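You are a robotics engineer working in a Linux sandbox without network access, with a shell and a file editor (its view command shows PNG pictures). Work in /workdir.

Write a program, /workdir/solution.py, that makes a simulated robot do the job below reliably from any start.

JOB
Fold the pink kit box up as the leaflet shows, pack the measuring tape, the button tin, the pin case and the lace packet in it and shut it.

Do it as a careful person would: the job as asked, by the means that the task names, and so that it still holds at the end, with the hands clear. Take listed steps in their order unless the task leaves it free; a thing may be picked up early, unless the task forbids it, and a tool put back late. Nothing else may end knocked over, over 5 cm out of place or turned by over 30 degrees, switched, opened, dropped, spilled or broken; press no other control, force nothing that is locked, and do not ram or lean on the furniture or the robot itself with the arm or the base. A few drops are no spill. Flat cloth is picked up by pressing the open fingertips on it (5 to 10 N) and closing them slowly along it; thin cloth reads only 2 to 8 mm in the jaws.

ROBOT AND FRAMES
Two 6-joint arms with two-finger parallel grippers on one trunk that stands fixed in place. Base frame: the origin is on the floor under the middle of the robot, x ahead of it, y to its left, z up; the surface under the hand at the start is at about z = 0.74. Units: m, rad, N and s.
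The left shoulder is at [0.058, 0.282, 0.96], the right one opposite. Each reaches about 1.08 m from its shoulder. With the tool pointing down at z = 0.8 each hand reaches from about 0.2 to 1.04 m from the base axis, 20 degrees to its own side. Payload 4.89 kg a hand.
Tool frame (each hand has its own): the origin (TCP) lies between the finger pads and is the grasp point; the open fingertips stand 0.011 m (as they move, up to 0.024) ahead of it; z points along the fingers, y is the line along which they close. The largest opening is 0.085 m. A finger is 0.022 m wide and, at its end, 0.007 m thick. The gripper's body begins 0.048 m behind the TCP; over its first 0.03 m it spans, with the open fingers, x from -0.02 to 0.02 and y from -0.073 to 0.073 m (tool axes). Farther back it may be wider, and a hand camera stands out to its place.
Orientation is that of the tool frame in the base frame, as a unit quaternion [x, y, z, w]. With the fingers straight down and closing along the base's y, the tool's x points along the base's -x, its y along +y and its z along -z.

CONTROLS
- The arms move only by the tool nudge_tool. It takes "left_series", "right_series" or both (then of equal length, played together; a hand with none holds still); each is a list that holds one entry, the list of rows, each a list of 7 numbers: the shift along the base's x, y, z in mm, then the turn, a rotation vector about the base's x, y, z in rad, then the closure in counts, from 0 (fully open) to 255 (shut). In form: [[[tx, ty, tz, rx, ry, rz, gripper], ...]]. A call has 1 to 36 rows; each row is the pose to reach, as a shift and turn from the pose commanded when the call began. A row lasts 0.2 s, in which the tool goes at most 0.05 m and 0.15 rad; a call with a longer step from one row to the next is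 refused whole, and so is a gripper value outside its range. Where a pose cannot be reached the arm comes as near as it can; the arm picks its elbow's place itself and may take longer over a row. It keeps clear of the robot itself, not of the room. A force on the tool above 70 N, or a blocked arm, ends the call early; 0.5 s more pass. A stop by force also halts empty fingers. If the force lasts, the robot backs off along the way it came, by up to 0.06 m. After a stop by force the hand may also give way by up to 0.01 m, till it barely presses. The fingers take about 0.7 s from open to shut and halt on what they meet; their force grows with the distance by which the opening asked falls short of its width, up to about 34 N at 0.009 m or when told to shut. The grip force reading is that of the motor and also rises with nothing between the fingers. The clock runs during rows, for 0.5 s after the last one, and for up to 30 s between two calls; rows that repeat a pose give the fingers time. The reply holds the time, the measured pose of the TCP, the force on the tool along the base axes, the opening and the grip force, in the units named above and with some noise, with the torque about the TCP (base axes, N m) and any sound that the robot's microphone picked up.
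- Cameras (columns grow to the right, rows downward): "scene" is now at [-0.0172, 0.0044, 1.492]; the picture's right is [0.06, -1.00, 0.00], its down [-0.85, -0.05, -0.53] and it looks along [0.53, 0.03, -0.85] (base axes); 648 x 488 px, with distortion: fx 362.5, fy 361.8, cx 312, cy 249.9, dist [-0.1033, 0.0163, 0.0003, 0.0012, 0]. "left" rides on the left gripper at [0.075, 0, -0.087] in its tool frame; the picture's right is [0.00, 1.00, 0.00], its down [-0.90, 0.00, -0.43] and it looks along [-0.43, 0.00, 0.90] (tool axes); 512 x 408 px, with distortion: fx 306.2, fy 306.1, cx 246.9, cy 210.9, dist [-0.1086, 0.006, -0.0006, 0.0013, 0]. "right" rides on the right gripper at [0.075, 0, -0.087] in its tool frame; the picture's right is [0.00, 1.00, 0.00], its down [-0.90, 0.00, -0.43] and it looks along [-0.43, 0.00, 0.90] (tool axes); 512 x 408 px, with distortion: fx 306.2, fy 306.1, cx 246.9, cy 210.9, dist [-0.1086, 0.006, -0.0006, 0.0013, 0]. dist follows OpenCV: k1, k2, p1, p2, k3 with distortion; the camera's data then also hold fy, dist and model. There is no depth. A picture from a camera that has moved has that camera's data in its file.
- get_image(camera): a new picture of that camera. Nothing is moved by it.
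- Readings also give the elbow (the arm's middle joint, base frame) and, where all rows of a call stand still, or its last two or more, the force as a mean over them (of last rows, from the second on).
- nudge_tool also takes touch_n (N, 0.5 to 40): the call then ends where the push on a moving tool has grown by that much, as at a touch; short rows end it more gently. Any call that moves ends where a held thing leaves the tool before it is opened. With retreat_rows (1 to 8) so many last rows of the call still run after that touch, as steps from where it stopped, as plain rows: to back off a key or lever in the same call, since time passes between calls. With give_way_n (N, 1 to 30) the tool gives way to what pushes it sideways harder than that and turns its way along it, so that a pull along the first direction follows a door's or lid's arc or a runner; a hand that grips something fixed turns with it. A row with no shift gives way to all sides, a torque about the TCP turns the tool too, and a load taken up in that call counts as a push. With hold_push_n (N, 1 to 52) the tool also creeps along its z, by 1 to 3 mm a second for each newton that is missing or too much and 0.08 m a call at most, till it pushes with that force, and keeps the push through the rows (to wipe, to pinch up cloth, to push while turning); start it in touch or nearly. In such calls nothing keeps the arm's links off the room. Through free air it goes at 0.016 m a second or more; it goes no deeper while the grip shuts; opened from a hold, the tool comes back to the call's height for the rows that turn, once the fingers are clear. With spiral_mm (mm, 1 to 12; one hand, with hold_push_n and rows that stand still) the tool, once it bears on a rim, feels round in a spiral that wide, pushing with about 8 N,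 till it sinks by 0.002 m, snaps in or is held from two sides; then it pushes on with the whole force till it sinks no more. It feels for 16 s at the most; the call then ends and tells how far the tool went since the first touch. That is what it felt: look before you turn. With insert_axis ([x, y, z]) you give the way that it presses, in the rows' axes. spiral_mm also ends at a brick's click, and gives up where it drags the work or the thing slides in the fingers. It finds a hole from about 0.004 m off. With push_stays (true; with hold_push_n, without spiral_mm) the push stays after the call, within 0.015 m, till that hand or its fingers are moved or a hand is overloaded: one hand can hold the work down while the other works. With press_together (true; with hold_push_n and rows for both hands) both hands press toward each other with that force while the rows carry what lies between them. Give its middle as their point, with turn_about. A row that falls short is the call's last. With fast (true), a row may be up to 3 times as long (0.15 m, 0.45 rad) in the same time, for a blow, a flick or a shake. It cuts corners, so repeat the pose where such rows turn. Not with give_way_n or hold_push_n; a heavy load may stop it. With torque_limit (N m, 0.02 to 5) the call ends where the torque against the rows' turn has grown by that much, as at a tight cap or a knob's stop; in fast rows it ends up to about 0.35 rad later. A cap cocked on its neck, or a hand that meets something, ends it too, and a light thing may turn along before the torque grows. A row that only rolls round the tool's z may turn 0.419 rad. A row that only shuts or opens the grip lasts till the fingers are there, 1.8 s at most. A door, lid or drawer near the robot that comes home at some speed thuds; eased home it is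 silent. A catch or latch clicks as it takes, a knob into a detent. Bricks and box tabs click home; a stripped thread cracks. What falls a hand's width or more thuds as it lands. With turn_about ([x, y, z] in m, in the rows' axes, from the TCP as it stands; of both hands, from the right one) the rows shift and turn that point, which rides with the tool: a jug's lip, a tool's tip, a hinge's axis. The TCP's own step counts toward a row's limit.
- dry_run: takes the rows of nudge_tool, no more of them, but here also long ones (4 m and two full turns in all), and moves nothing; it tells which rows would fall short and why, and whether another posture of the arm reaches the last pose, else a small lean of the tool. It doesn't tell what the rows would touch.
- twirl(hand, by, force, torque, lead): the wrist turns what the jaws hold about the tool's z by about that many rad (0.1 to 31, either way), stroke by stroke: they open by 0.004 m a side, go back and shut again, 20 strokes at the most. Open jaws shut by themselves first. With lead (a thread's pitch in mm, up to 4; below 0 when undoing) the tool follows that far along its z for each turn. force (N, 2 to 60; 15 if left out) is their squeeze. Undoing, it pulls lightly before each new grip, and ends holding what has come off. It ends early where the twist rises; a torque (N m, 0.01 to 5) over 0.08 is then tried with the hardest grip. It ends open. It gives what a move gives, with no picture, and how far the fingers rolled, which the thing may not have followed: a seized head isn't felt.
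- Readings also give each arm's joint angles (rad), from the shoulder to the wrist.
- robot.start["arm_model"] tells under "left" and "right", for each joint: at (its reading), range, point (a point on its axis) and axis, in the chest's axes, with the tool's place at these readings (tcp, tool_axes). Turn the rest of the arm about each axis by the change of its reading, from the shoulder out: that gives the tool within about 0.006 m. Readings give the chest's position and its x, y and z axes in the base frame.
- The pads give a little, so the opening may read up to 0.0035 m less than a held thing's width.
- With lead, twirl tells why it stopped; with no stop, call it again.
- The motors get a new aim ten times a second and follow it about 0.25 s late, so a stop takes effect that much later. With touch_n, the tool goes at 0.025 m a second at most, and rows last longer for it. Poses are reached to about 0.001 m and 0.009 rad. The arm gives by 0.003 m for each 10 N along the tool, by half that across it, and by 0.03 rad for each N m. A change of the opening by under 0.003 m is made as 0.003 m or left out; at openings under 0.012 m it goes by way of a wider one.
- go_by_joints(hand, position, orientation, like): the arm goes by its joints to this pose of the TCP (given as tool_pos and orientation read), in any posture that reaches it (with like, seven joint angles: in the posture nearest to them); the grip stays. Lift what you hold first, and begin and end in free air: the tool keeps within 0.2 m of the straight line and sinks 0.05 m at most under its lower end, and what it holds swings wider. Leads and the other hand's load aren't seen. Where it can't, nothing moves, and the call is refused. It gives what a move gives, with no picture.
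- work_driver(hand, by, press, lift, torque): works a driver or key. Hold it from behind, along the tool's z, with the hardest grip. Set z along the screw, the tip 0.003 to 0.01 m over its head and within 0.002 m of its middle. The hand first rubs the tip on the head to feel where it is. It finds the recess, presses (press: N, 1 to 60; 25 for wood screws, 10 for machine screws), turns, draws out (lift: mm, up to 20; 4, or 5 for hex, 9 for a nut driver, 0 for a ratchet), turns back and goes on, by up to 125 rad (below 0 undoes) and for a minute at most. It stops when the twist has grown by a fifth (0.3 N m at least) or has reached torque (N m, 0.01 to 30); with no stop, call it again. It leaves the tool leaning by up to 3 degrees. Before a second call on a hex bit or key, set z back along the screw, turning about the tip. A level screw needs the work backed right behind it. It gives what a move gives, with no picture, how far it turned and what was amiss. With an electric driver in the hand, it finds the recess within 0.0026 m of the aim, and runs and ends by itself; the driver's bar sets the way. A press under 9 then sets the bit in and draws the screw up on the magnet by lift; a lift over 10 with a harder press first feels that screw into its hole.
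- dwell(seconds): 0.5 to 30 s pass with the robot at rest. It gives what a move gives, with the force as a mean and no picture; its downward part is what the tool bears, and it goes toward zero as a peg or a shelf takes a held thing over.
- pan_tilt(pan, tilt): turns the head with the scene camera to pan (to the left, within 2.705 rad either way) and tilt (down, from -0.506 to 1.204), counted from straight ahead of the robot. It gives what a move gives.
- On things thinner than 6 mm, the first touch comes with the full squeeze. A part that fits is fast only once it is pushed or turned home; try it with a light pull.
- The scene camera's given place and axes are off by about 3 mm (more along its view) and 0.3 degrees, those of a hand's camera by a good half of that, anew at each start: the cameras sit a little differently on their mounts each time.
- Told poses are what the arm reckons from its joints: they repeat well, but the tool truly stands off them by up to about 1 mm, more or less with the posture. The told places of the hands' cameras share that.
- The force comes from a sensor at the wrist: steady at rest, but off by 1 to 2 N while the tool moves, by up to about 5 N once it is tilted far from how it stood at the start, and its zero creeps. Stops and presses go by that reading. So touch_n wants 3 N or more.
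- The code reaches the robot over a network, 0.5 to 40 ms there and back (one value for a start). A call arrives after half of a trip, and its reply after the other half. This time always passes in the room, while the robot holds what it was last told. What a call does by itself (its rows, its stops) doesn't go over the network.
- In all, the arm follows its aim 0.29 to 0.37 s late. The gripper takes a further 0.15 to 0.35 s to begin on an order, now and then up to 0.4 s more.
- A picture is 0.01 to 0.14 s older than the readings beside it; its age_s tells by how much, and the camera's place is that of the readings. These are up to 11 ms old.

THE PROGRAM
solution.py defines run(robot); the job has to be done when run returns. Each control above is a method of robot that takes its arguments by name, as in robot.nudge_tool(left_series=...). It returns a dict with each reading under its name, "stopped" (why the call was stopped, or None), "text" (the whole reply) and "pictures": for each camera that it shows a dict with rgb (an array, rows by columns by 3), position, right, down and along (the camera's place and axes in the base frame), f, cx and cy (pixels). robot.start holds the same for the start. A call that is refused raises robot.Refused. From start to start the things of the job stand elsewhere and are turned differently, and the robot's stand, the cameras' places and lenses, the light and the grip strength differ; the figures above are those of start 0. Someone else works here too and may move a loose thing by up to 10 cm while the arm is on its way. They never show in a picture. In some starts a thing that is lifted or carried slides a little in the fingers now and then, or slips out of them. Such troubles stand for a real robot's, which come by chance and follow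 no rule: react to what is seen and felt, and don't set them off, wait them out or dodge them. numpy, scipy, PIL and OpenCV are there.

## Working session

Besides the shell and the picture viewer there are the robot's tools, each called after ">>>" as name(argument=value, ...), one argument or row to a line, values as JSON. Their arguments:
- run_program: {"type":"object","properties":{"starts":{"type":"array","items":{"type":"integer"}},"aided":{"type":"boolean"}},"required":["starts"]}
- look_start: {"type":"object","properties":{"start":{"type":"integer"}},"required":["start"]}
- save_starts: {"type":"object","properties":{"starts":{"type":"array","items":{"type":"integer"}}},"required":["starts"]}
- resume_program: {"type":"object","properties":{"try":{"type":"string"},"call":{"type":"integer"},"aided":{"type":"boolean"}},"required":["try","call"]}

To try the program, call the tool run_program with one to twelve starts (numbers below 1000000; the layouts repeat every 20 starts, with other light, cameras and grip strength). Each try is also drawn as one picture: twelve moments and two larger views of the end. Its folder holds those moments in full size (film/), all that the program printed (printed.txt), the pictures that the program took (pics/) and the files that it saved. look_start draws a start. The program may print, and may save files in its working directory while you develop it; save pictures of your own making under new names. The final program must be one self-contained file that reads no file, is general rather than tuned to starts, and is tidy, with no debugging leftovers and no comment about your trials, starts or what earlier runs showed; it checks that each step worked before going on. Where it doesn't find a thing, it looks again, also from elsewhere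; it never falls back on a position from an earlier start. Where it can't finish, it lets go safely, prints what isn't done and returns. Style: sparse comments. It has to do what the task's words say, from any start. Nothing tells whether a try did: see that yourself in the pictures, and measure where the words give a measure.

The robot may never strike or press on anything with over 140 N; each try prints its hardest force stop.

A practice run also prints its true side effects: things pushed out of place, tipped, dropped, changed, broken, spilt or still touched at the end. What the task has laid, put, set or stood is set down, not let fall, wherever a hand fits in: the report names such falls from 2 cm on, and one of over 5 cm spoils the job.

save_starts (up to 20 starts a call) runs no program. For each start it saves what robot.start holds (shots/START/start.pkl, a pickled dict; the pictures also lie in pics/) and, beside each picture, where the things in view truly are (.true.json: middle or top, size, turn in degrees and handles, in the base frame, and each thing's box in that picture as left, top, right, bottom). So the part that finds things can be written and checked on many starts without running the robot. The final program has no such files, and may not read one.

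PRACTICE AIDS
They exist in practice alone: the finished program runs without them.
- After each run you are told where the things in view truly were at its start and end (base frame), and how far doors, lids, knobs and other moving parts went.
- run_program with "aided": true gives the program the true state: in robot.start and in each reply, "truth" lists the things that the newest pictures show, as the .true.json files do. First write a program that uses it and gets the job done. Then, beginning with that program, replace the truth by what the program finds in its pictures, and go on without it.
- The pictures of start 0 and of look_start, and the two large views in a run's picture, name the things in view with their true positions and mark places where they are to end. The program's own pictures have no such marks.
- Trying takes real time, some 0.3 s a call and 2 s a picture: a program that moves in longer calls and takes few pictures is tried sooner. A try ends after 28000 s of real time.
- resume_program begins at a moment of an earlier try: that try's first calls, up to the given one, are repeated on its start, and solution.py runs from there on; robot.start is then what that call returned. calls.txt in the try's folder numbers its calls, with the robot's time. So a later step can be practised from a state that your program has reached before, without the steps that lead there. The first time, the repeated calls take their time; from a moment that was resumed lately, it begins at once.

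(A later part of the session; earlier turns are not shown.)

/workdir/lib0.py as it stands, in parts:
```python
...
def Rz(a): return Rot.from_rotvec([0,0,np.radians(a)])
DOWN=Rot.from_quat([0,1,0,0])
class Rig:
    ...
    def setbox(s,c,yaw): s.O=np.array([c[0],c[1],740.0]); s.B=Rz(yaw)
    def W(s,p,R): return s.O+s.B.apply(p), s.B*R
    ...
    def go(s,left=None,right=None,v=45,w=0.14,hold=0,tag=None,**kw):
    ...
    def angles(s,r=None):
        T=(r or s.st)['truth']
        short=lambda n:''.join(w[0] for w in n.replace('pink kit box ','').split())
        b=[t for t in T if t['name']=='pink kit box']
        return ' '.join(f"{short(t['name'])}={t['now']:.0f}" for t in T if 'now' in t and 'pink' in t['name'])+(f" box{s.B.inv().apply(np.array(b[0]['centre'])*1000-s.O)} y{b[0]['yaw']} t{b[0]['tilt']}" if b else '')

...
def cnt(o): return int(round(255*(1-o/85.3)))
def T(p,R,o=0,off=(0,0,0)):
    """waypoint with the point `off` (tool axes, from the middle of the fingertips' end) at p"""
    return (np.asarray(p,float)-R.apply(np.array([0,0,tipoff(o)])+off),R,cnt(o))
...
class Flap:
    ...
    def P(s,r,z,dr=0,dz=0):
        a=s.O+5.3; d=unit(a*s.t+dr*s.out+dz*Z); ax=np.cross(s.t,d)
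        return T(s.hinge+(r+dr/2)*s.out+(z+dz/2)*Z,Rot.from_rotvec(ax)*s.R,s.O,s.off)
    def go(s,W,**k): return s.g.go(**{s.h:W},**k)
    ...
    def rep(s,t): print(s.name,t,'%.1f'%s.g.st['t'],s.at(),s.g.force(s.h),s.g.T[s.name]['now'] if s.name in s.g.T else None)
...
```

>>> resume_program(
  try="030_start0",
  call=57,
  aided=true,
)

```text
start 0: the program ran to its end; ended at 138 s after 7 calls; force stops 0; side effects: kit box is still touched; picture: runs/032_start0/film.png
truly, at the start (base frame, m): pink kit box middle [0.457, 0.212, 0.741], turned 5.0 degrees; measuring tape middle [0.346, -0.138, 0.752], turned -74.0 degrees; pink kit box inside top [0.456, 0.214, 0.743], turned 5.0 degrees; button tin middle [0.424, -0.147, 0.754], turned -102.0 degrees; pin case middle [0.498, -0.147, 0.753], turned -90.0 degrees; lace packet middle [0.572, -0.154, 0.752], turned -97.0 degrees; pink kit box right side middle [0.572, 0.222, 0.741], turned to 0.0 degrees (shut 90.0, open 0.0); pink kit box right back ear middle [0.562, 0.327, 0.741], turned to 0.0 degrees (shut 90.0, open 0.0); box leaflet middle [0.796, 0.115, 0.873], turned -98.0 degrees; pink kit box right front ear middle [0.581, 0.115, 0.741], turned to -0.0 degrees (shut 90.0, open 0.0); pink kit box right lid wing middle [0.543, 0.43, 0.741], turned to 0.0 degrees (shut 90.0, open 0.0); folded yellow t-shirt middle [0.612, -0.445, 0.771], turned -89.0 degrees; pink kit box back wall middle [0.447, 0.317, 0.741], turned to -0.0 degrees (shut 90.0, open 0.0); notions tray middle [0.46, -0.146, 0.745], turned -94.0 degrees; folded yellow t-shirt middle [0.622, -0.441, 0.75], turned -91.0 degrees; pink kit box front wall middle [0.466, 0.107, 0.741], turned to -0.0 degrees (shut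 90.0, open 0.0)
truly, at the end (base frame, m): pink kit box middle [0.46, 0.208, 0.741], turned 5.0 degrees; measuring tape middle [0.346, -0.138, 0.752], turned -74.0 degrees; pink kit box inside top [0.459, 0.21, 0.743], turned 5.0 degrees; button tin middle [0.424, -0.147, 0.754], turned -102.0 degrees; pin case middle [0.498, -0.147, 0.753], turned -90.0 degrees; lace packet middle [0.572, -0.154, 0.752], turned -97.0 degrees; pink kit box inner wall middle [0.468, 0.117, 0.799], turned to 36.5 degrees (shut 90.0, open 0.0); pink kit box back wall middle [0.45, 0.313, 0.741], turned to 0.3 degrees (shut 90.0, open 0.0); pink kit box left back ear middle [0.387, 0.283, 0.766], turned to 84.8 degrees (shut 90.0, open 0.0); pink kit box right back ear middle [0.518, 0.294, 0.767], turned to 85.0 degrees (shut 90.0, open 0.0); pink kit box left side middle [0.368, 0.2, 0.766], turned to 88.2 degrees (shut 90.0, open 0.0); pink kit box right side middle [0.552, 0.216, 0.766], turned to 86.7 degrees (shut 90.0, open 0.0); pink kit box wall top middle [0.469, 0.097, 0.782], turned to 56.0 degrees (shut 90.0, open 0.0); pink kit box front wall middle [0.468, 0.112, 0.76], turned to 50.4 degrees (shut 90.0, open 0.0); pink kit box left front ear middle [0.404, 0.123, 0.766], turned to 85.8 degrees (shut 90.0, open 0.0); pink kit box lid middle [0.441, 0.414, 0.742], turned to -0.3 degrees (shut 90.0, open 0.0)
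truly, parts that move: pink kit box right side turns from 90 (shut) to 0 (open) degrees: 0 at the start, 0 to 90.1 on the way, 86.7 at the end; pink kit box right back ear turns from 90 (shut) to 0 (open) degrees: 0 at the start, 0 to 85 on the way, 85 at the end; pink kit box right front ear turns from 90 (shut) to 0 (open) degrees: -0 at the start, -0 to -0 on the way, -0 at the end; pink kit box right lid wing turns from 90 (shut) to 0 (open) degrees: 0 at the start, 0 to 0 on the way, 0 at the end; pink kit box back wall turns from 90 (shut) to 0 (open) degrees: -0 at the start, -0 to 0.3 on the way, 0.3 at the end; pink kit box front wall turns from 90 (shut) to 0 (open) degrees: -0 at the start, -0 to 88.7 on the way, 50.4 at the end; pink kit box inner wall turns from 90 (shut) to 0 (open) degrees: 61.8 at the start, 36.5 to 67.3 on the way, 36.5 at the end; pink kit box wall top turns from 90 (shut) to 0 (open) degrees: 97 at the start, 56 to 97 on the way, 56 at the end
front wall start 130.1 [-41.8  19.6] [ 0.7 12.5 -0.4] 88.7
front wall roll 1 131.2 [-40.4  21.4] [ 1.1 16.   0. ] 88.7
iw=62 wt=97 fw=89 bw=0 rbe=85 lbe=85 rs=90 ls=90 l =0 box[ 0.5 -0.   1. ] y5.0 t0 [-2.5, -3.3, 40.2]
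front wall roll 2 132.2 [-38.5  23.1] [ 1.6 19.2 -0.6] 88.7
iw=63 wt=96 fw=89 bw=0 rbe=85 lbe=85 rs=90 ls=90 l =0 box[ 1.4 -1.1  1. ] y5.0 t0 [-1.8, -6.4, 40.6]
front wall roll 3 133.3 [-36.7  24. ] [-0.1 24.3 -1.7] 88.7
iw=64 wt=96 fw=89 bw=0 rbe=85 lbe=85 rs=90 ls=90 l =0 box[ 1.3 -2.1  1. ] y5.0 t0 [-1.3, -10.5, 41.2]
front wall roll 4 134.3 [-35.  26.] [-0.3 26.4 -1.6] 88.7
wt=95 iw=65 fw=89 bw=0 rbe=85 lbe=85 rs=90 ls=90 l =0 box[ 1.2 -3.1  1. ] y5.0 t0 [-1.0, -13.1, 41.5]
front wall roll 5 135.4 [-33.2  27.1] [ 0.6 30.2 -2.3] 88.7
wt=94 iw=66 fw=89 bw=0 rbe=85 lbe=85 rs=90 ls=90 l =0 box[ 1.1 -4.1  1. ] y5.0 t0 [-0.6, -16.5, 41.7]
front wall roll 6 136.3 [-31.4  27.3] [ 1.3 34.2 -2.7] 88.7
wt=93 iw=67 fw=89 bw=0 rbe=85 lbe=85 rs=90 ls=90 l =0 box[ 1.  -6.1  1. ] y5.0 t0 [-0.2, -20.2, 42.3]
iw=36 bw=0 lbe=85 rbe=85 ls=88 rs=87 wt=56 fw=50 l=-0 llw=0 box[ 2.1 -4.2  1. ] y5.0 t0
```

```bash
cd /workdir; cat > e.py <<'EOF'
def run(robot):
    g=Rig(robot); g.setbox([457.5,212],5.0); g.grip={'left':cnt(50),'right':255}; g.holder=('left',40)
    f=Flap(g,'right','front wall',(0,-182),(0,-1),100.5,Rz(90)*DOWN); f.O=0
    g.cmd['right']=g.W(*f.P(-36-0.8,19)[:2]); f.rep('start')
    for r,z in [(-44,17),(-50,9),(-51,5),(-45,5),(-42,5),(-39,5.5),(-36,6),(-33,6.5),(-30,7),(-27,7),(-24,7),(-21,7)]:
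        f.go([f.P(r,z)],v=3); f.rep('roll %d'%g.n); A=g.angles(); print(A[:50],A[-30:],g.st['left_contact_force'])
        if g.T['inner wall']['now']+g.T['wall top']['now']>176: break
    f.go([f.P(-45,10),f.P(-45,100)]); print(g.angles())
EOF
cat lib0.py e.py > solution.py
```

```text
(no output)
```

>>> resume_program(
  try="030_start0",
  call=57,
  aided=true,
)

```text
start 0: the program ran to its end; ended at 143 s after 11 calls; force stops 0; side effects: kit box is still touched; picture: runs/033_start0/film.png
truly, at the start (base frame, m): pink kit box middle [0.457, 0.212, 0.741], turned 5.0 degrees; measuring tape middle [0.346, -0.138, 0.752], turned -74.0 degrees; pink kit box inside top [0.456, 0.214, 0.743], turned 5.0 degrees; button tin middle [0.424, -0.147, 0.754], turned -102.0 degrees; pin case middle [0.498, -0.147, 0.753], turned -90.0 degrees; lace packet middle [0.572, -0.154, 0.752], turned -97.0 degrees; pink kit box right side middle [0.572, 0.222, 0.741], turned to 0.0 degrees (shut 90.0, open 0.0); pink kit box right back ear middle [0.562, 0.327, 0.741], turned to 0.0 degrees (shut 90.0, open 0.0); box leaflet middle [0.796, 0.115, 0.873], turned -98.0 degrees; pink kit box right front ear middle [0.581, 0.115, 0.741], turned to -0.0 degrees (shut 90.0, open 0.0); pink kit box right lid wing middle [0.543, 0.43, 0.741], turned to 0.0 degrees (shut 90.0, open 0.0); folded yellow t-shirt middle [0.612, -0.445, 0.771], turned -89.0 degrees; pink kit box back wall middle [0.447, 0.317, 0.741], turned to -0.0 degrees (shut 90.0, open 0.0); notions tray middle [0.46, -0.146, 0.745], turned -94.0 degrees; folded yellow t-shirt middle [0.622, -0.441, 0.75], turned -91.0 degrees; pink kit box front wall middle [0.466, 0.107, 0.741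], turned to -0.0 degrees (shut 90.0, open 0.0)
truly, at the end (base frame, m): pink kit box middle [0.459, 0.211, 0.741], turned 5.0 degrees; measuring tape middle [0.346, -0.138, 0.752], turned -74.0 degrees; pink kit box inside top [0.459, 0.213, 0.743], turned 5.0 degrees; button tin middle [0.424, -0.147, 0.754], turned -102.0 degrees; pin case middle [0.498, -0.147, 0.753], turned -90.0 degrees; lace packet middle [0.572, -0.154, 0.752], turned -97.0 degrees; pink kit box wall top middle [0.466, 0.133, 0.791], turned to 70.0 degrees (shut 90.0, open 0.0); pink kit box back wall middle [0.449, 0.317, 0.742], turned to 0.3 degrees (shut 90.0, open 0.0); pink kit box right back ear middle [0.516, 0.298, 0.765], turned to 85.0 degrees (shut 90.0, open 0.0); pink kit box left back ear middle [0.387, 0.286, 0.765], turned to 84.8 degrees (shut 90.0, open 0.0); pink kit box right side middle [0.55, 0.22, 0.766], turned to 89.9 degrees (shut 90.0, open 0.0); pink kit box left side middle [0.368, 0.203, 0.766], turned to 90.0 degrees (shut 90.0, open 0.0); pink kit box inner wall middle [0.466, 0.138, 0.768], turned to 106.4 degrees (shut 90.0, open 0.0); pink kit box front wall middle [0.466, 0.13, 0.766], turned to 89.6 degrees (shut 90.0, open 0.0); pink kit box lid middle [0.44, 0.417, 0.742], turned to -0.3 degrees (shut 90.0, open 0.0); pink kit box left lid wing middle [0.335, 0.41, 0.742], turned to 0.1 degrees (shut 90.0, open 0.0)
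truly, parts that move: pink kit box right side turns from 90 (shut) to 0 (open) degrees: 0 at the start, 0 to 90.1 on the way, 89.9 at the end; pink kit box right back ear turns from 90 (shut) to 0 (open) degrees: 0 at the start, 0 to 85 on the way, 85 at the end; pink kit box right front ear turns from 90 (shut) to 0 (open) degrees: -0 at the start, -0 to -0 on the way, -0 at the end; pink kit box right lid wing turns from 90 (shut) to 0 (open) degrees: 0 at the start, 0 to 0 on the way, 0 at the end; pink kit box back wall turns from 90 (shut) to 0 (open) degrees: -0 at the start, -0 to 0.3 on the way, 0.3 at the end; pink kit box front wall turns from 90 (shut) to 0 (open) degrees: -0 at the start, -0 to 89.6 on the way, 89.6 at the end; pink kit box inner wall turns from 90 (shut) to 0 (open) degrees: 61.8 at the start, 56.3 to 106.4 on the way, 106.4 at the end; pink kit box wall top turns from 90 (shut) to 0 (open) degrees: 97 at the start, 70 to 97 on the way, 70 at the end
front wall start 130.1 [-41.8  19.6] [ 0.7 12.5 -0.4] 88.7
front wall roll 1 131.4 [-45.  18.] [0.6 1.9 2.7] 88.6
iw=58 wt=97 fw=89 bw=0 rbe=85 lbe=85 rs=90 ls=90 l llw=0 box[0.6 1.  1. ] y5.0 t0 [-3.0, -0.8, 39.9]
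front wall roll 2 132.8 [-50.7   9.3] [0.1 1.6 2.5] 88.6
iw=57 wt=97 fw=89 bw=0 rbe=85 lbe=85 rs=90 ls=90 l llw=0 box[0.6 1.  1. ] y5.0 t0 [-2.8, -0.8, 39.4]
front wall roll 3 133.9 [-51.8   5. ] [0.6 1.8 0.9] 88.5
iw=56 fw=88 wt=96 bw=0 rbe=85 lbe=85 rs=90 ls=90 l llw=0 box[0.6 1.  1. ] y5.0 t0 [-3.0, -0.8, 39.8]
front wall roll 4 135.2 [-47.1   3.5] [ 0.2  9.  -0.1] 88.7
iw=62 fw=89 wt=97 bw=0 rbe=85 lbe=85 rs=90 ls=90 l llw=0 box[0.6 1.  1. ] y5.0 t0 [-2.8, -0.9, 40.5]
front wall roll 5 136.2 [-46.1   3.7] [ 0.6 14.4 -0.4] 88.7
iw=65 fw=89 wt=95 bw=0 rbe=85 lbe=85 rs=90 ls=90 l =0 box[ 1.5 -0.1  1. ] y5.0 t0 [-2.7, -2.7, 40.4]
front wall roll 6 137.3 [-42.9   5.4] [-0.2 11.6  0. ] 88.6
iw=75 fw=89 wt=88 bw=0 rbe=85 lbe=85 rs=90 ls=90 l =0 box[ 1.5 -0.1  1. ] y5.0 t0 [-2.6, -4.3, 40.5]
front wall roll 7 138.3 [-40.2   5.9] [-0.1 14.3 -0.2] 88.6
iw=85 fw=89 wt=82 bw=0 rbe=85 lbe=85 rs=90 ls=90 l =0 box[ 1.5 -0.1  1. ] y5.0 t0 [-2.5, -4.7, 40.1]
front wall roll 8 139.4 [-37.2   6. ] [ 0.7 13.6 -0.2] 88.9
iw=94 fw=89 wt=76 bw=0 rbe=85 lbe=85 rs=90 ls=90 l =0 box[ 1.5 -0.1  1. ] y5.0 t0 [-2.4, -5.2, 40.4]
front wall roll 9 140.4 [-34.4   6.6] [ 0.7 13.4 -1.3] 89.2
iw=101 fw=89 wt=72 bw=0 rbe=85 lbe=85 rs=90 ls=90  =0 box[ 1.4 -1.1  1. ] y5.0 t0 [-2.3, -5.6, 40.5]
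front wall roll 10 141.5 [-31.7   6.6] [ 1.2 14.9  0. ] 89.6
iw=106 fw=90 wt=70 bw=0 rbe=85 lbe=85 rs=90 ls=90  =0 box[ 1.4 -1.1  1. ] y5.0 t0 [-2.4, -6.4, 40.8]
wt=70 bw=0 rbe=85 lbe=85 rs=90 ls=90 iw=106 fw=90 l=-0 llw=0 box[ 1.4 -1.1  1. ] y5.0 t0
```

```bash
cd /workdir; ls; cat lib0.py; echo ------; cat e_sides.py; echo -----; cat e.py
```

```text
e.py
e_front.py
e_sides.py
lay.py
lib0.py
pics
runs
shots
solution.py
start0
tools.py
import numpy as np, cv2, pickle, re
from scipy.spatial.transform import Rotation as Rot, Slerp
np.set_printoptions(precision=1, suppress=True, linewidth=200)
HANDS=('left','right')
def unit(v):
    v=np.asarray(v,float); return v/np.linalg.norm(v)
def frame(z,x):
    z=unit(z); x=np.asarray(x,float); x=unit(x-z*(x@z)); return Rot.from_matrix(np.stack([x,np.cross(z,x),z],1))
def Rx(a): return Rot.from_rotvec([np.radians(a),0,0])
def Ry(a): return Rot.from_rotvec([0,np.radians(a),0])
def Rz(a): return Rot.from_rotvec([0,0,np.radians(a)])
DOWN=Rot.from_quat([0,1,0,0])
class Rig:
    def __init__(s,robot):
        s.robot=robot; s.st=dict(robot.start); s.cmd={}; s.grip={h:0 for h in HANDS}; s.T={}; s.n=0; s.hasmean={}; s.strict=True; s.z0={h:-0.7 for h in HANDS}
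        for h in HANDS: s.sync(h)
        s.O=np.zeros(3); s.B=Rot.identity()
        s.note(robot.start)
    def note(s,r):
        s.st.update(r)
        for t in r.get('truth',[]) or []: s.T[t['name'].replace('pink kit box','').strip() or 'box']=t
    def meas(s,h): return np.array(s.st[h+'_tool_pos'])*1000, Rot.from_quat(s.st[h+'_orientation'])
    def sync(s,h): s.cmd[h]=s.meas(h)
    def setbox(s,c,yaw): s.O=np.array([c[0],c[1],740.0]); s.B=Rz(yaw)
    def W(s,p,R): return s.O+s.B.apply(p), s.B*R
    def local(s,h,cmd=False):
        p,R=s.cmd[h] if cmd else s.meas(h); return s.B.inv().apply(p-s.O), s.B.inv()*R
    def force(s,h): return s.B.inv().apply(s.st.get(h+'_mean force') if s.hasmean.get(h) else s.st[h+'_contact_force'])
    def rows(s,h,wps,v,w):
        p0,R0=s.cmd[h]; g0=s.grip[h]; out=[]
        for wp in wps:
            p,R=s.W(wp[0],wp[1]); g=wp[2] if len(wp)>2 and wp[2] is not None else g0
            rv=(R*R0.inv()).as_rotvec()
            n=max(1,int(np.ceil(max(np.linalg.norm(p-p0)/v,np.linalg.norm(rv)/w))))
            for k in range(1,n+1): out.append((p0+(p-p0)*k/n,Rot.from_rotvec(rv*k/n)*R0,g))
            p0,R0,g0=p,R,g
        return out
    def go(s,left=None,right=None,v=45,w=0.14,hold=0,tag=None,**kw):
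        plan={h:s.rows(h,x,v,w) for h,x in (('left',left),('right',right)) if x}
        n=max(map(len,plan.values()))+hold
        for h in plan: plan[h]+= [plan[h][-1]]*(n-len(plan[h]))
        i=0
        while i<n:
            a={}
            for h in plan:
                p0,R0=s.cmd[h]
                a[h+'_series']=[[[*map(float,p-p0),*map(float,(R*R0.inv()).as_rotvec()),int(g)] for p,R,g in plan[h][i:i+36]]]
            r=s.robot.nudge_tool(**a,**kw); s.n+=1
            s.hasmean={h:(h+'_mean force') in r for h in HANDS}
            s.note(r)
            for h in plan:
                p,R,g=plan[h][i:i+36][-1]; s.cmd[h]=(p,R); s.grip[h]=g
                if r['stopped'] or 'hold_push_n' in kw or 'give_way_n' in kw: s.sync(h)
            extra=[l for l in r['text'].split('\n') if not l.startswith(('t:','left_','right_','chest','head')) and 'joints allow' not in l]
            extra=[e[:100] for e in extra if 'as much as was asked' not in e and 'stops so far' not in e]
            if extra: print('  !',s.n,extra)
            if r['stopped'] and 'held thing' in r['stopped']: i+=int(re.search(r'row (\d+)',r['stopped'])[1])-1; continue
            if r['stopped'] and 'limit' in r['stopped'] and s.strict: raise SystemExit
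            if r['stopped']: break
            i+=36
        for h in plan:
            err=np.linalg.norm(s.cmd[h][0]-s.meas(h)[0]); ea=(s.cmd[h][1]*s.meas(h)[1].inv()).magnitude()
            if (err>2.5 or ea>0.03) and np.linalg.norm(s.st[h+'_contact_force'])<2+err*0.5: print('  SYNC',s.n,h,round(err,1),round(ea,3)); s.sync(h)
        if tag: print(s.n,tag,*[f"{h[0]} p{s.local(h)[0]} F{s.force(h)} o{s.st[h+'_opening']*1000:.1f}" for h in plan])
        return r
    def snap(s,c,name=None):
        r=s.robot.get_image(camera=c); s.n+=1; s.note(r)
        if name: pickle.dump(r,open(name+'.pkl','wb'))
        return r
    def angles(s,r=None):
        T=(r or s.st)['truth']
        short=lambda n:''.join(w[0] for w in n.replace('pink kit box ','').split())
        b=[t for t in T if t['name']=='pink kit box']
        return ' '.join(f"{short(t['name'])}={t['now']:.0f}" for t in T if 'now' in t and 'pink' in t['name'])+(f" box{s.B.inv().apply(np.array(b[0]['centre'])*1000-s.O)} y{b[0]['yaw']} t{b[0]['tilt']}" if b else '')

def tipoff(o): return 24.6-57+np.sqrt(57**2-(o/2-5.5)**2)
def cnt(o): return int(round(255*(1-o/85.3)))
def T(p,R,o=0,off=(0,0,0)):
    """waypoint with the point `off` (tool axes, from the middle of the fingertips' end) at p"""
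    return (np.asarray(p,float)-R.apply(np.array([0,0,tipoff(o)])+off),R,cnt(o))
def tip(g,h,off=(0,0,0),cmd=False):
    p,R=g.local(h,cmd); return p+R.apply(np.array([0,0,tipoff(85.3*(1-g.grip[h]/255))])+off)
def cs(a): return np.cos(np.radians(a)),np.sin(np.radians(a))
Z=np.array([0,0,1.])
class Flap:
    O=40
    def __init__(s,g,h,name,edge,out,L,R):
        s.g,s.h,s.name,s.L,s.R=g,h,name,L,R
        s.out=np.array([*out,0.]); s.hinge=np.array([*edge,0.])-L*s.out; s.t=np.cross(Z,s.out)
        s.off=np.array([-11*np.sign(R.apply([1,0,0])@s.out),0,0])
    def P(s,r,z,dr=0,dz=0):
        a=s.O+5.3; d=unit(a*s.t+dr*s.out+dz*Z); ax=np.cross(s.t,d)
        return T(s.hinge+(r+dr/2)*s.out+(z+dz/2)*Z,Rot.from_rotvec(ax)*s.R,s.O,s.off)
    def go(s,W,**k): return s.g.go(**{s.h:W},**k)
    def at(s):
        p=tip(s.g,s.h,s.off)-s.hinge; return np.array([p@s.out,p[2]])
    def rep(s,t): print(s.name,t,'%.1f'%s.g.st['t'],s.at(),s.g.force(s.h),s.g.T[s.name]['now'] if s.name in s.g.T else None)
    def push(s): return s.g.force(s.h)@s.out
    def table(s):
        L=s.L; s.go([s.P(L+7,3)]); s.g.strict=False; s.go([s.P(L+7,-2.2)],v=1.4); s.g.strict=True; s.rep('table'); s.g.z0[s.h]=s.at()[1]
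    def lift(s,n=14,top=45):
        L=s.L; z=s.g.z0[s.h]+1.2
        for attempt in range(2):
            s.go([s.P(L+7,z+2,-3)]); s.go([s.P(L+7,z,-3)],v=1); rehold(s.g); d=5
            s.go([s.P(L+3-d,z,-3)],v=1.5); s.rep('push')
            while s.push()<n-3 and d<14:
                rehold(s.g); d+=min(4,(n-s.push())/2); s.go([s.P(L+3-d,z,-3)],v=1.5); s.rep('push')
            r=s.at()[0]-1.5; d=r-(L-d); s.hinge=s.hinge+(r-L)*s.out
            W=[s.P(L+3-d,z,-3,3.5),s.P(L+3-d-.5,z,-3,7),s.P(L+3-d-.5,z,-3,7),s.P(L-d-.5,z,0,7),s.P(L-d-.5,z,3,7),s.P(L-d-.5,z,3,7)]
            for a in np.linspace(8,top,10)[1:]:
                W.append(s.P(L*cs(a)[0]-d-a/40,z+L*cs(a)[1]-6.5,3*np.clip((36-a)/12,0,1),7*np.clip((24-a)/16,0,1)))
            s.go(W); s.rep('lift')
            if s.push()>3: return
            s.go([s.P(L+7,L*cs(top)[1])])
        raise SystemExit
    def path(s,a0,a1):
        W=[];L=s.L
        for a in list(range(a0,a1,10))+[a1]:
            c,n=cs(a)
            W.append(s.P(L*c+1.5*n,max(1.5,1.5+L*n-1.5*c-12)) if a<=90 else s.P((L-11)*c+1.5*n,1.5+(L-11)*n-1.5*c))
        return W

def hold(g,h,p,R,o,n=40):
    g.go(**{h:[T([*p,90],R,o),T([*p,12],R,o)]})
    g.go(**{h:[T([*p,12],R,o)]*6},hold_push_n=n,push_stays=True,insert_axis=[0,0,-1]); g.holder=(h,n)
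def rehold(g):
    h,n=g.holder
    if g.st[h+'_contact_force'][2]<n*0.6:
        g.sync(h); g.go(**{h:[g.local(h,True)]*4},hold_push_n=n,push_stays=True,insert_axis=[0,0,-1]); print('rehold',g.st[h+'_contact_force'])
def unhold(g,h,dz=90):
    p,R=g.local(h); g.sync(h); g.go(**{h:[(p+[0,0,dz],R,g.grip[h]-25)]})
def ear_path(sg,eg,b0,b1,z=10,r=40,lean=4):
    W=[]
    for b in np.linspace(b0,b1,int(abs(b1-b0)/15)+2):
        c,n=cs(b); d=np.array([-sg*n,eg*c]); nr=np.array([sg*c,eg*n])
        p=np.array([sg*(91.5+lean),eg*78])+r*d+nr*(1.4+11*abs(c)+7*abs(n))
        W.append(T([*p,z],DOWN))
    return W
def ear(g,h,sg,eg,peak=160,hold=5):
    W=ear_path(sg,eg,-22,peak)
    g.go(**{h:[(W[0][0]+[0,0,60],DOWN,255)]+W},v=30,hold=hold)
    W=ear_path(sg,eg,peak,65)[::2]
    g.go(**{h:W+[(W[-1][0]+[0,0,60],DOWN,255)]},v=30)
    print('ear',sg,eg,g.angles())
def roll(f,psi,r):
    w=min(90,psi*0.8); H=np.array([0,49.5])+7.5*np.array([-cs(w)[1],cs(w)[0]]); c,n=cs(psi)
    p=H+r*np.array([-n,c])+1.5*np.array([c,n])
    return f.P(p[0]-(22 if psi>90 else 0),p[1])
def truthbox(g):
    b=g.T['box']; g.setbox(np.array(b['centre'])*1000,b['yaw'])
------
def run(robot):
    g=Rig(robot); g.setbox([456.5,212],5.0)
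    RH=Rx(35)*Rz(90)*DOWN
    g.go(left=[T([-160,25,100],DOWN,40)],right=[T([0,-45,120],RH,60)])
    hold(g,'right',(0,-45),RH,60,40)
    for name,sg in [('left side',-1),('right side',1)]:
        f=Flap(g,'left',name,(sg*139.5,28),(sg,0),48,DOWN)
        f.go([f.P(55,80)])
        if sg<0: f.table()
        f.lift()
        f.go(f.path(91,159),v=10,hold=26); f.rep('over')
        f.go(f.path(70,159)[::-2]+[f.P(25,80)],v=20); f.rep('rest')
    for sg in (1,-1): ear(g,'left',sg,1,152,8)
    g.go(left=[T([-50,150,150],DOWN)])
    unhold(g,'right')
    print(g.st['t'],g.angles()); truthbox(g)
    LH=Rx(-35)*Rz(-90)*DOWN
    g.go(right=[T([-110,-115,100],DOWN)],left=[T([0,15,120],LH,50)])
    hold(g,'left',(0,15),LH,50,40)
    for sg in (-1,1):
        ear(g,'right',sg,-1,150,8)
        g.go(right=[T([sg*116,-50,70],DOWN),T([sg*116,-50,32],DOWN),T([sg*101,-50,32],DOWN)],v=25,hold=2,tag='nudge'); print(g.angles())
        g.go(right=[T([sg*116,-50,32],DOWN),T([sg*116,-70,70],DOWN)]); print(g.angles())
    f=Flap(g,'right','front wall',(0,-182),(0,-1),100.5,Rz(90)*DOWN)
    f.go([f.P(108,70)]); f.table(); f.lift(n=10,top=40); f.O=0
    f.go([f.P(100*cs(a)[0],100*cs(a)[1]-15) for a in (50,60,70,80)]+[f.P(0,85)],v=8); f.rep('up'); print(g.n,g.angles())
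    for r,z in [(-25,86),(-42,86),(-55,82),(-62,70),(-64,58),(-64,50),(-63,42),(-61,34),(-55,25),(-47,17),(-42,17),(-36,19)]:
        f.go([f.P(r,z)],v=5); f.rep('roll %d'%g.n); print(g.angles()[:70])
-----
def run(robot):
    g=Rig(robot); g.setbox([457.5,212],5.0); g.grip={'left':cnt(50),'right':255}; g.holder=('left',40)
    f=Flap(g,'right','front wall',(0,-182),(0,-1),100.5,Rz(90)*DOWN); f.O=0
    g.cmd['right']=g.W(*f.P(-36-0.8,19)[:2]); f.rep('start')
    for r,z in [(-44,17),(-50,9),(-51,5),(-45,5),(-42,5),(-39,5.5),(-36,6),(-33,6.5),(-30,7),(-27,7),(-24,7),(-21,7)]:
        f.go([f.P(r,z)],v=3); f.rep('roll %d'%g.n); A=g.angles(); print(A[:50],A[-30:],g.st['left_contact_force'])
        if g.T['inner wall']['now']+g.T['wall top']['now']>176: break
    f.go([f.P(-45,10),f.P(-45,100)]); print(g.angles())
```

View /workdir/start0/pics/000_scene.png

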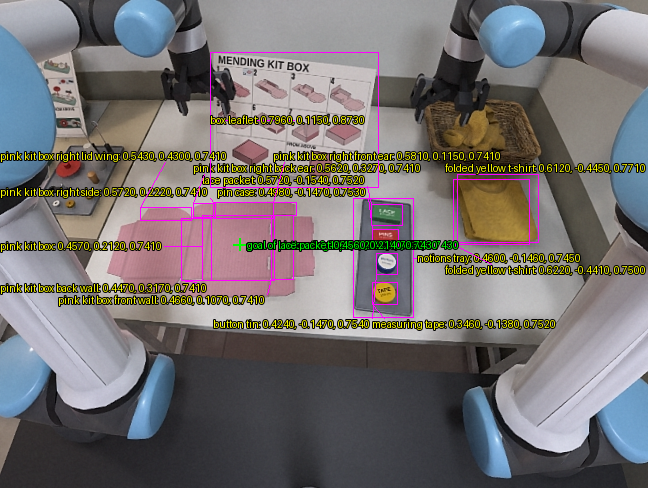

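```bash
cd /workdir; ls runs | tail -5; ls runs/033_start0 runs/033_start0/film runs/033_start0/pics; cat runs/033_start0/printed.txt | tail -40; ls pics; tail -15 runs/033_start0/calls.txt
```

```text
029_start0
030_start0
031_start0
032_start0
033_start0
runs/033_start0:
calls.txt
film
film.png
printed.txt
solution.py

runs/033_start0/film:
00_129s.png
01_129s.png
02_129s.png
03_136s.png
04_136s.png
05_136s.png
06_136s.png
07_136s.png
08_136s.png
09_143s.png
10_143s.png
11_143s.png
front wall start 130.1 [-41.8  19.6] [ 0.7 12.5 -0.4] 88.7
front wall roll 1 131.4 [-45.  18.] [0.6 1.9 2.7] 88.6
iw=58 wt=97 fw=89 bw=0 rbe=85 lbe=85 rs=90 ls=90 l llw=0 box[0.6 1.  1. ] y5.0 t0 [-3.0, -0.8, 39.9]
front wall roll 2 132.8 [-50.7   9.3] [0.1 1.6 2.5] 88.6
iw=57 wt=97 fw=89 bw=0 rbe=85 lbe=85 rs=90 ls=90 l llw=0 box[0.6 1.  1. ] y5.0 t0 [-2.8, -0.8, 39.4]
front wall roll 3 133.9 [-51.8   5. ] [0.6 1.8 0.9] 88.5
iw=56 fw=88 wt=96 bw=0 rbe=85 lbe=85 rs=90 ls=90 l llw=0 box[0.6 1.  1. ] y5.0 t0 [-3.0, -0.8, 39.8]
front wall roll 4 135.2 [-47.1   3.5] [ 0.2  9.  -0.1] 88.7
iw=62 fw=89 wt=97 bw=0 rbe=85 lbe=85 rs=90 ls=90 l llw=0 box[0.6 1.  1. ] y5.0 t0 [-2.8, -0.9, 40.5]
front wall roll 5 136.2 [-46.1   3.7] [ 0.6 14.4 -0.4] 88.7
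iw=65 fw=89 wt=95 bw=0 rbe=85 lbe=85 rs=90 ls=90 l =0 box[ 1.5 -0.1  1. ] y5.0 t0 [-2.7, -2.7, 40.4]
front wall roll 6 137.3 [-42.9   5.4] [-0.2 11.6  0. ] 88.6
iw=75 fw=89 wt=88 bw=0 rbe=85 lbe=85 rs=90 ls=90 l =0 box[ 1.5 -0.1  1. ] y5.0 t0 [-2.6, -4.3, 40.5]
front wall roll 7 138.3 [-40.2   5.9] [-0.1 14.3 -0.2] 88.6
iw=85 fw=89 wt=82 bw=0 rbe=85 lbe=85 rs=90 ls=90 l =0 box[ 1.5 -0.1  1. ] y5.0 t0 [-2.5, -4.7, 40.1]
front wall roll 8 139.4 [-37.2   6. ] [ 0.7 13.6 -0.2] 88.9
iw=94 fw=89 wt=76 bw=0 rbe=85 lbe=85 rs=90 ls=90 l =0 box[ 1.5 -0.1  1. ] y5.0 t0 [-2.4, -5.2, 40.4]
front wall roll 9 140.4 [-34.4   6.6] [ 0.7 13.4 -1.3] 89.2
iw=101 fw=89 wt=72 bw=0 rbe=85 lbe=85 rs=90 ls=90  =0 box[ 1.4 -1.1  1. ] y5.0 t0 [-2.3, -5.6, 40.5]
front wall roll 10 141.5 [-31.7   6.6] [ 1.2 14.9  0. ] 89.6
iw=106 fw=90 wt=70 bw=0 rbe=85 lbe=85 rs=90 ls=90  =0 box[ 1.4 -1.1  1. ] y5.0 t0 [-2.4, -6.4, 40.8]
wt=70 bw=0 rbe=85 lbe=85 rs=90 ls=90 iw=106 fw=90 l=-0 llw=0 box[ 1.4 -1.1  1. ] y5.0 t0
a.png
all0.png
all1.png
box.png
leaf.png
54 126.9 s nudge_tool
55 128.2 s nudge_tool
56 129.1 s nudge_tool
57 130.1 s nudge_tool
58 131.4 s nudge_tool
59 132.8 s nudge_tool
60 133.9 s nudge_tool
61 135.2 s nudge_tool
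62 136.2 s nudge_tool
63 137.3 s nudge_tool
64 138.3 s nudge_tool
65 139.4 s nudge_tool
66 140.4 s nudge_tool
67 141.5 s nudge_tool
68 142.8 s nudge_toolls: cannot access 'runs/033_start0/pics': No such file or directory
```

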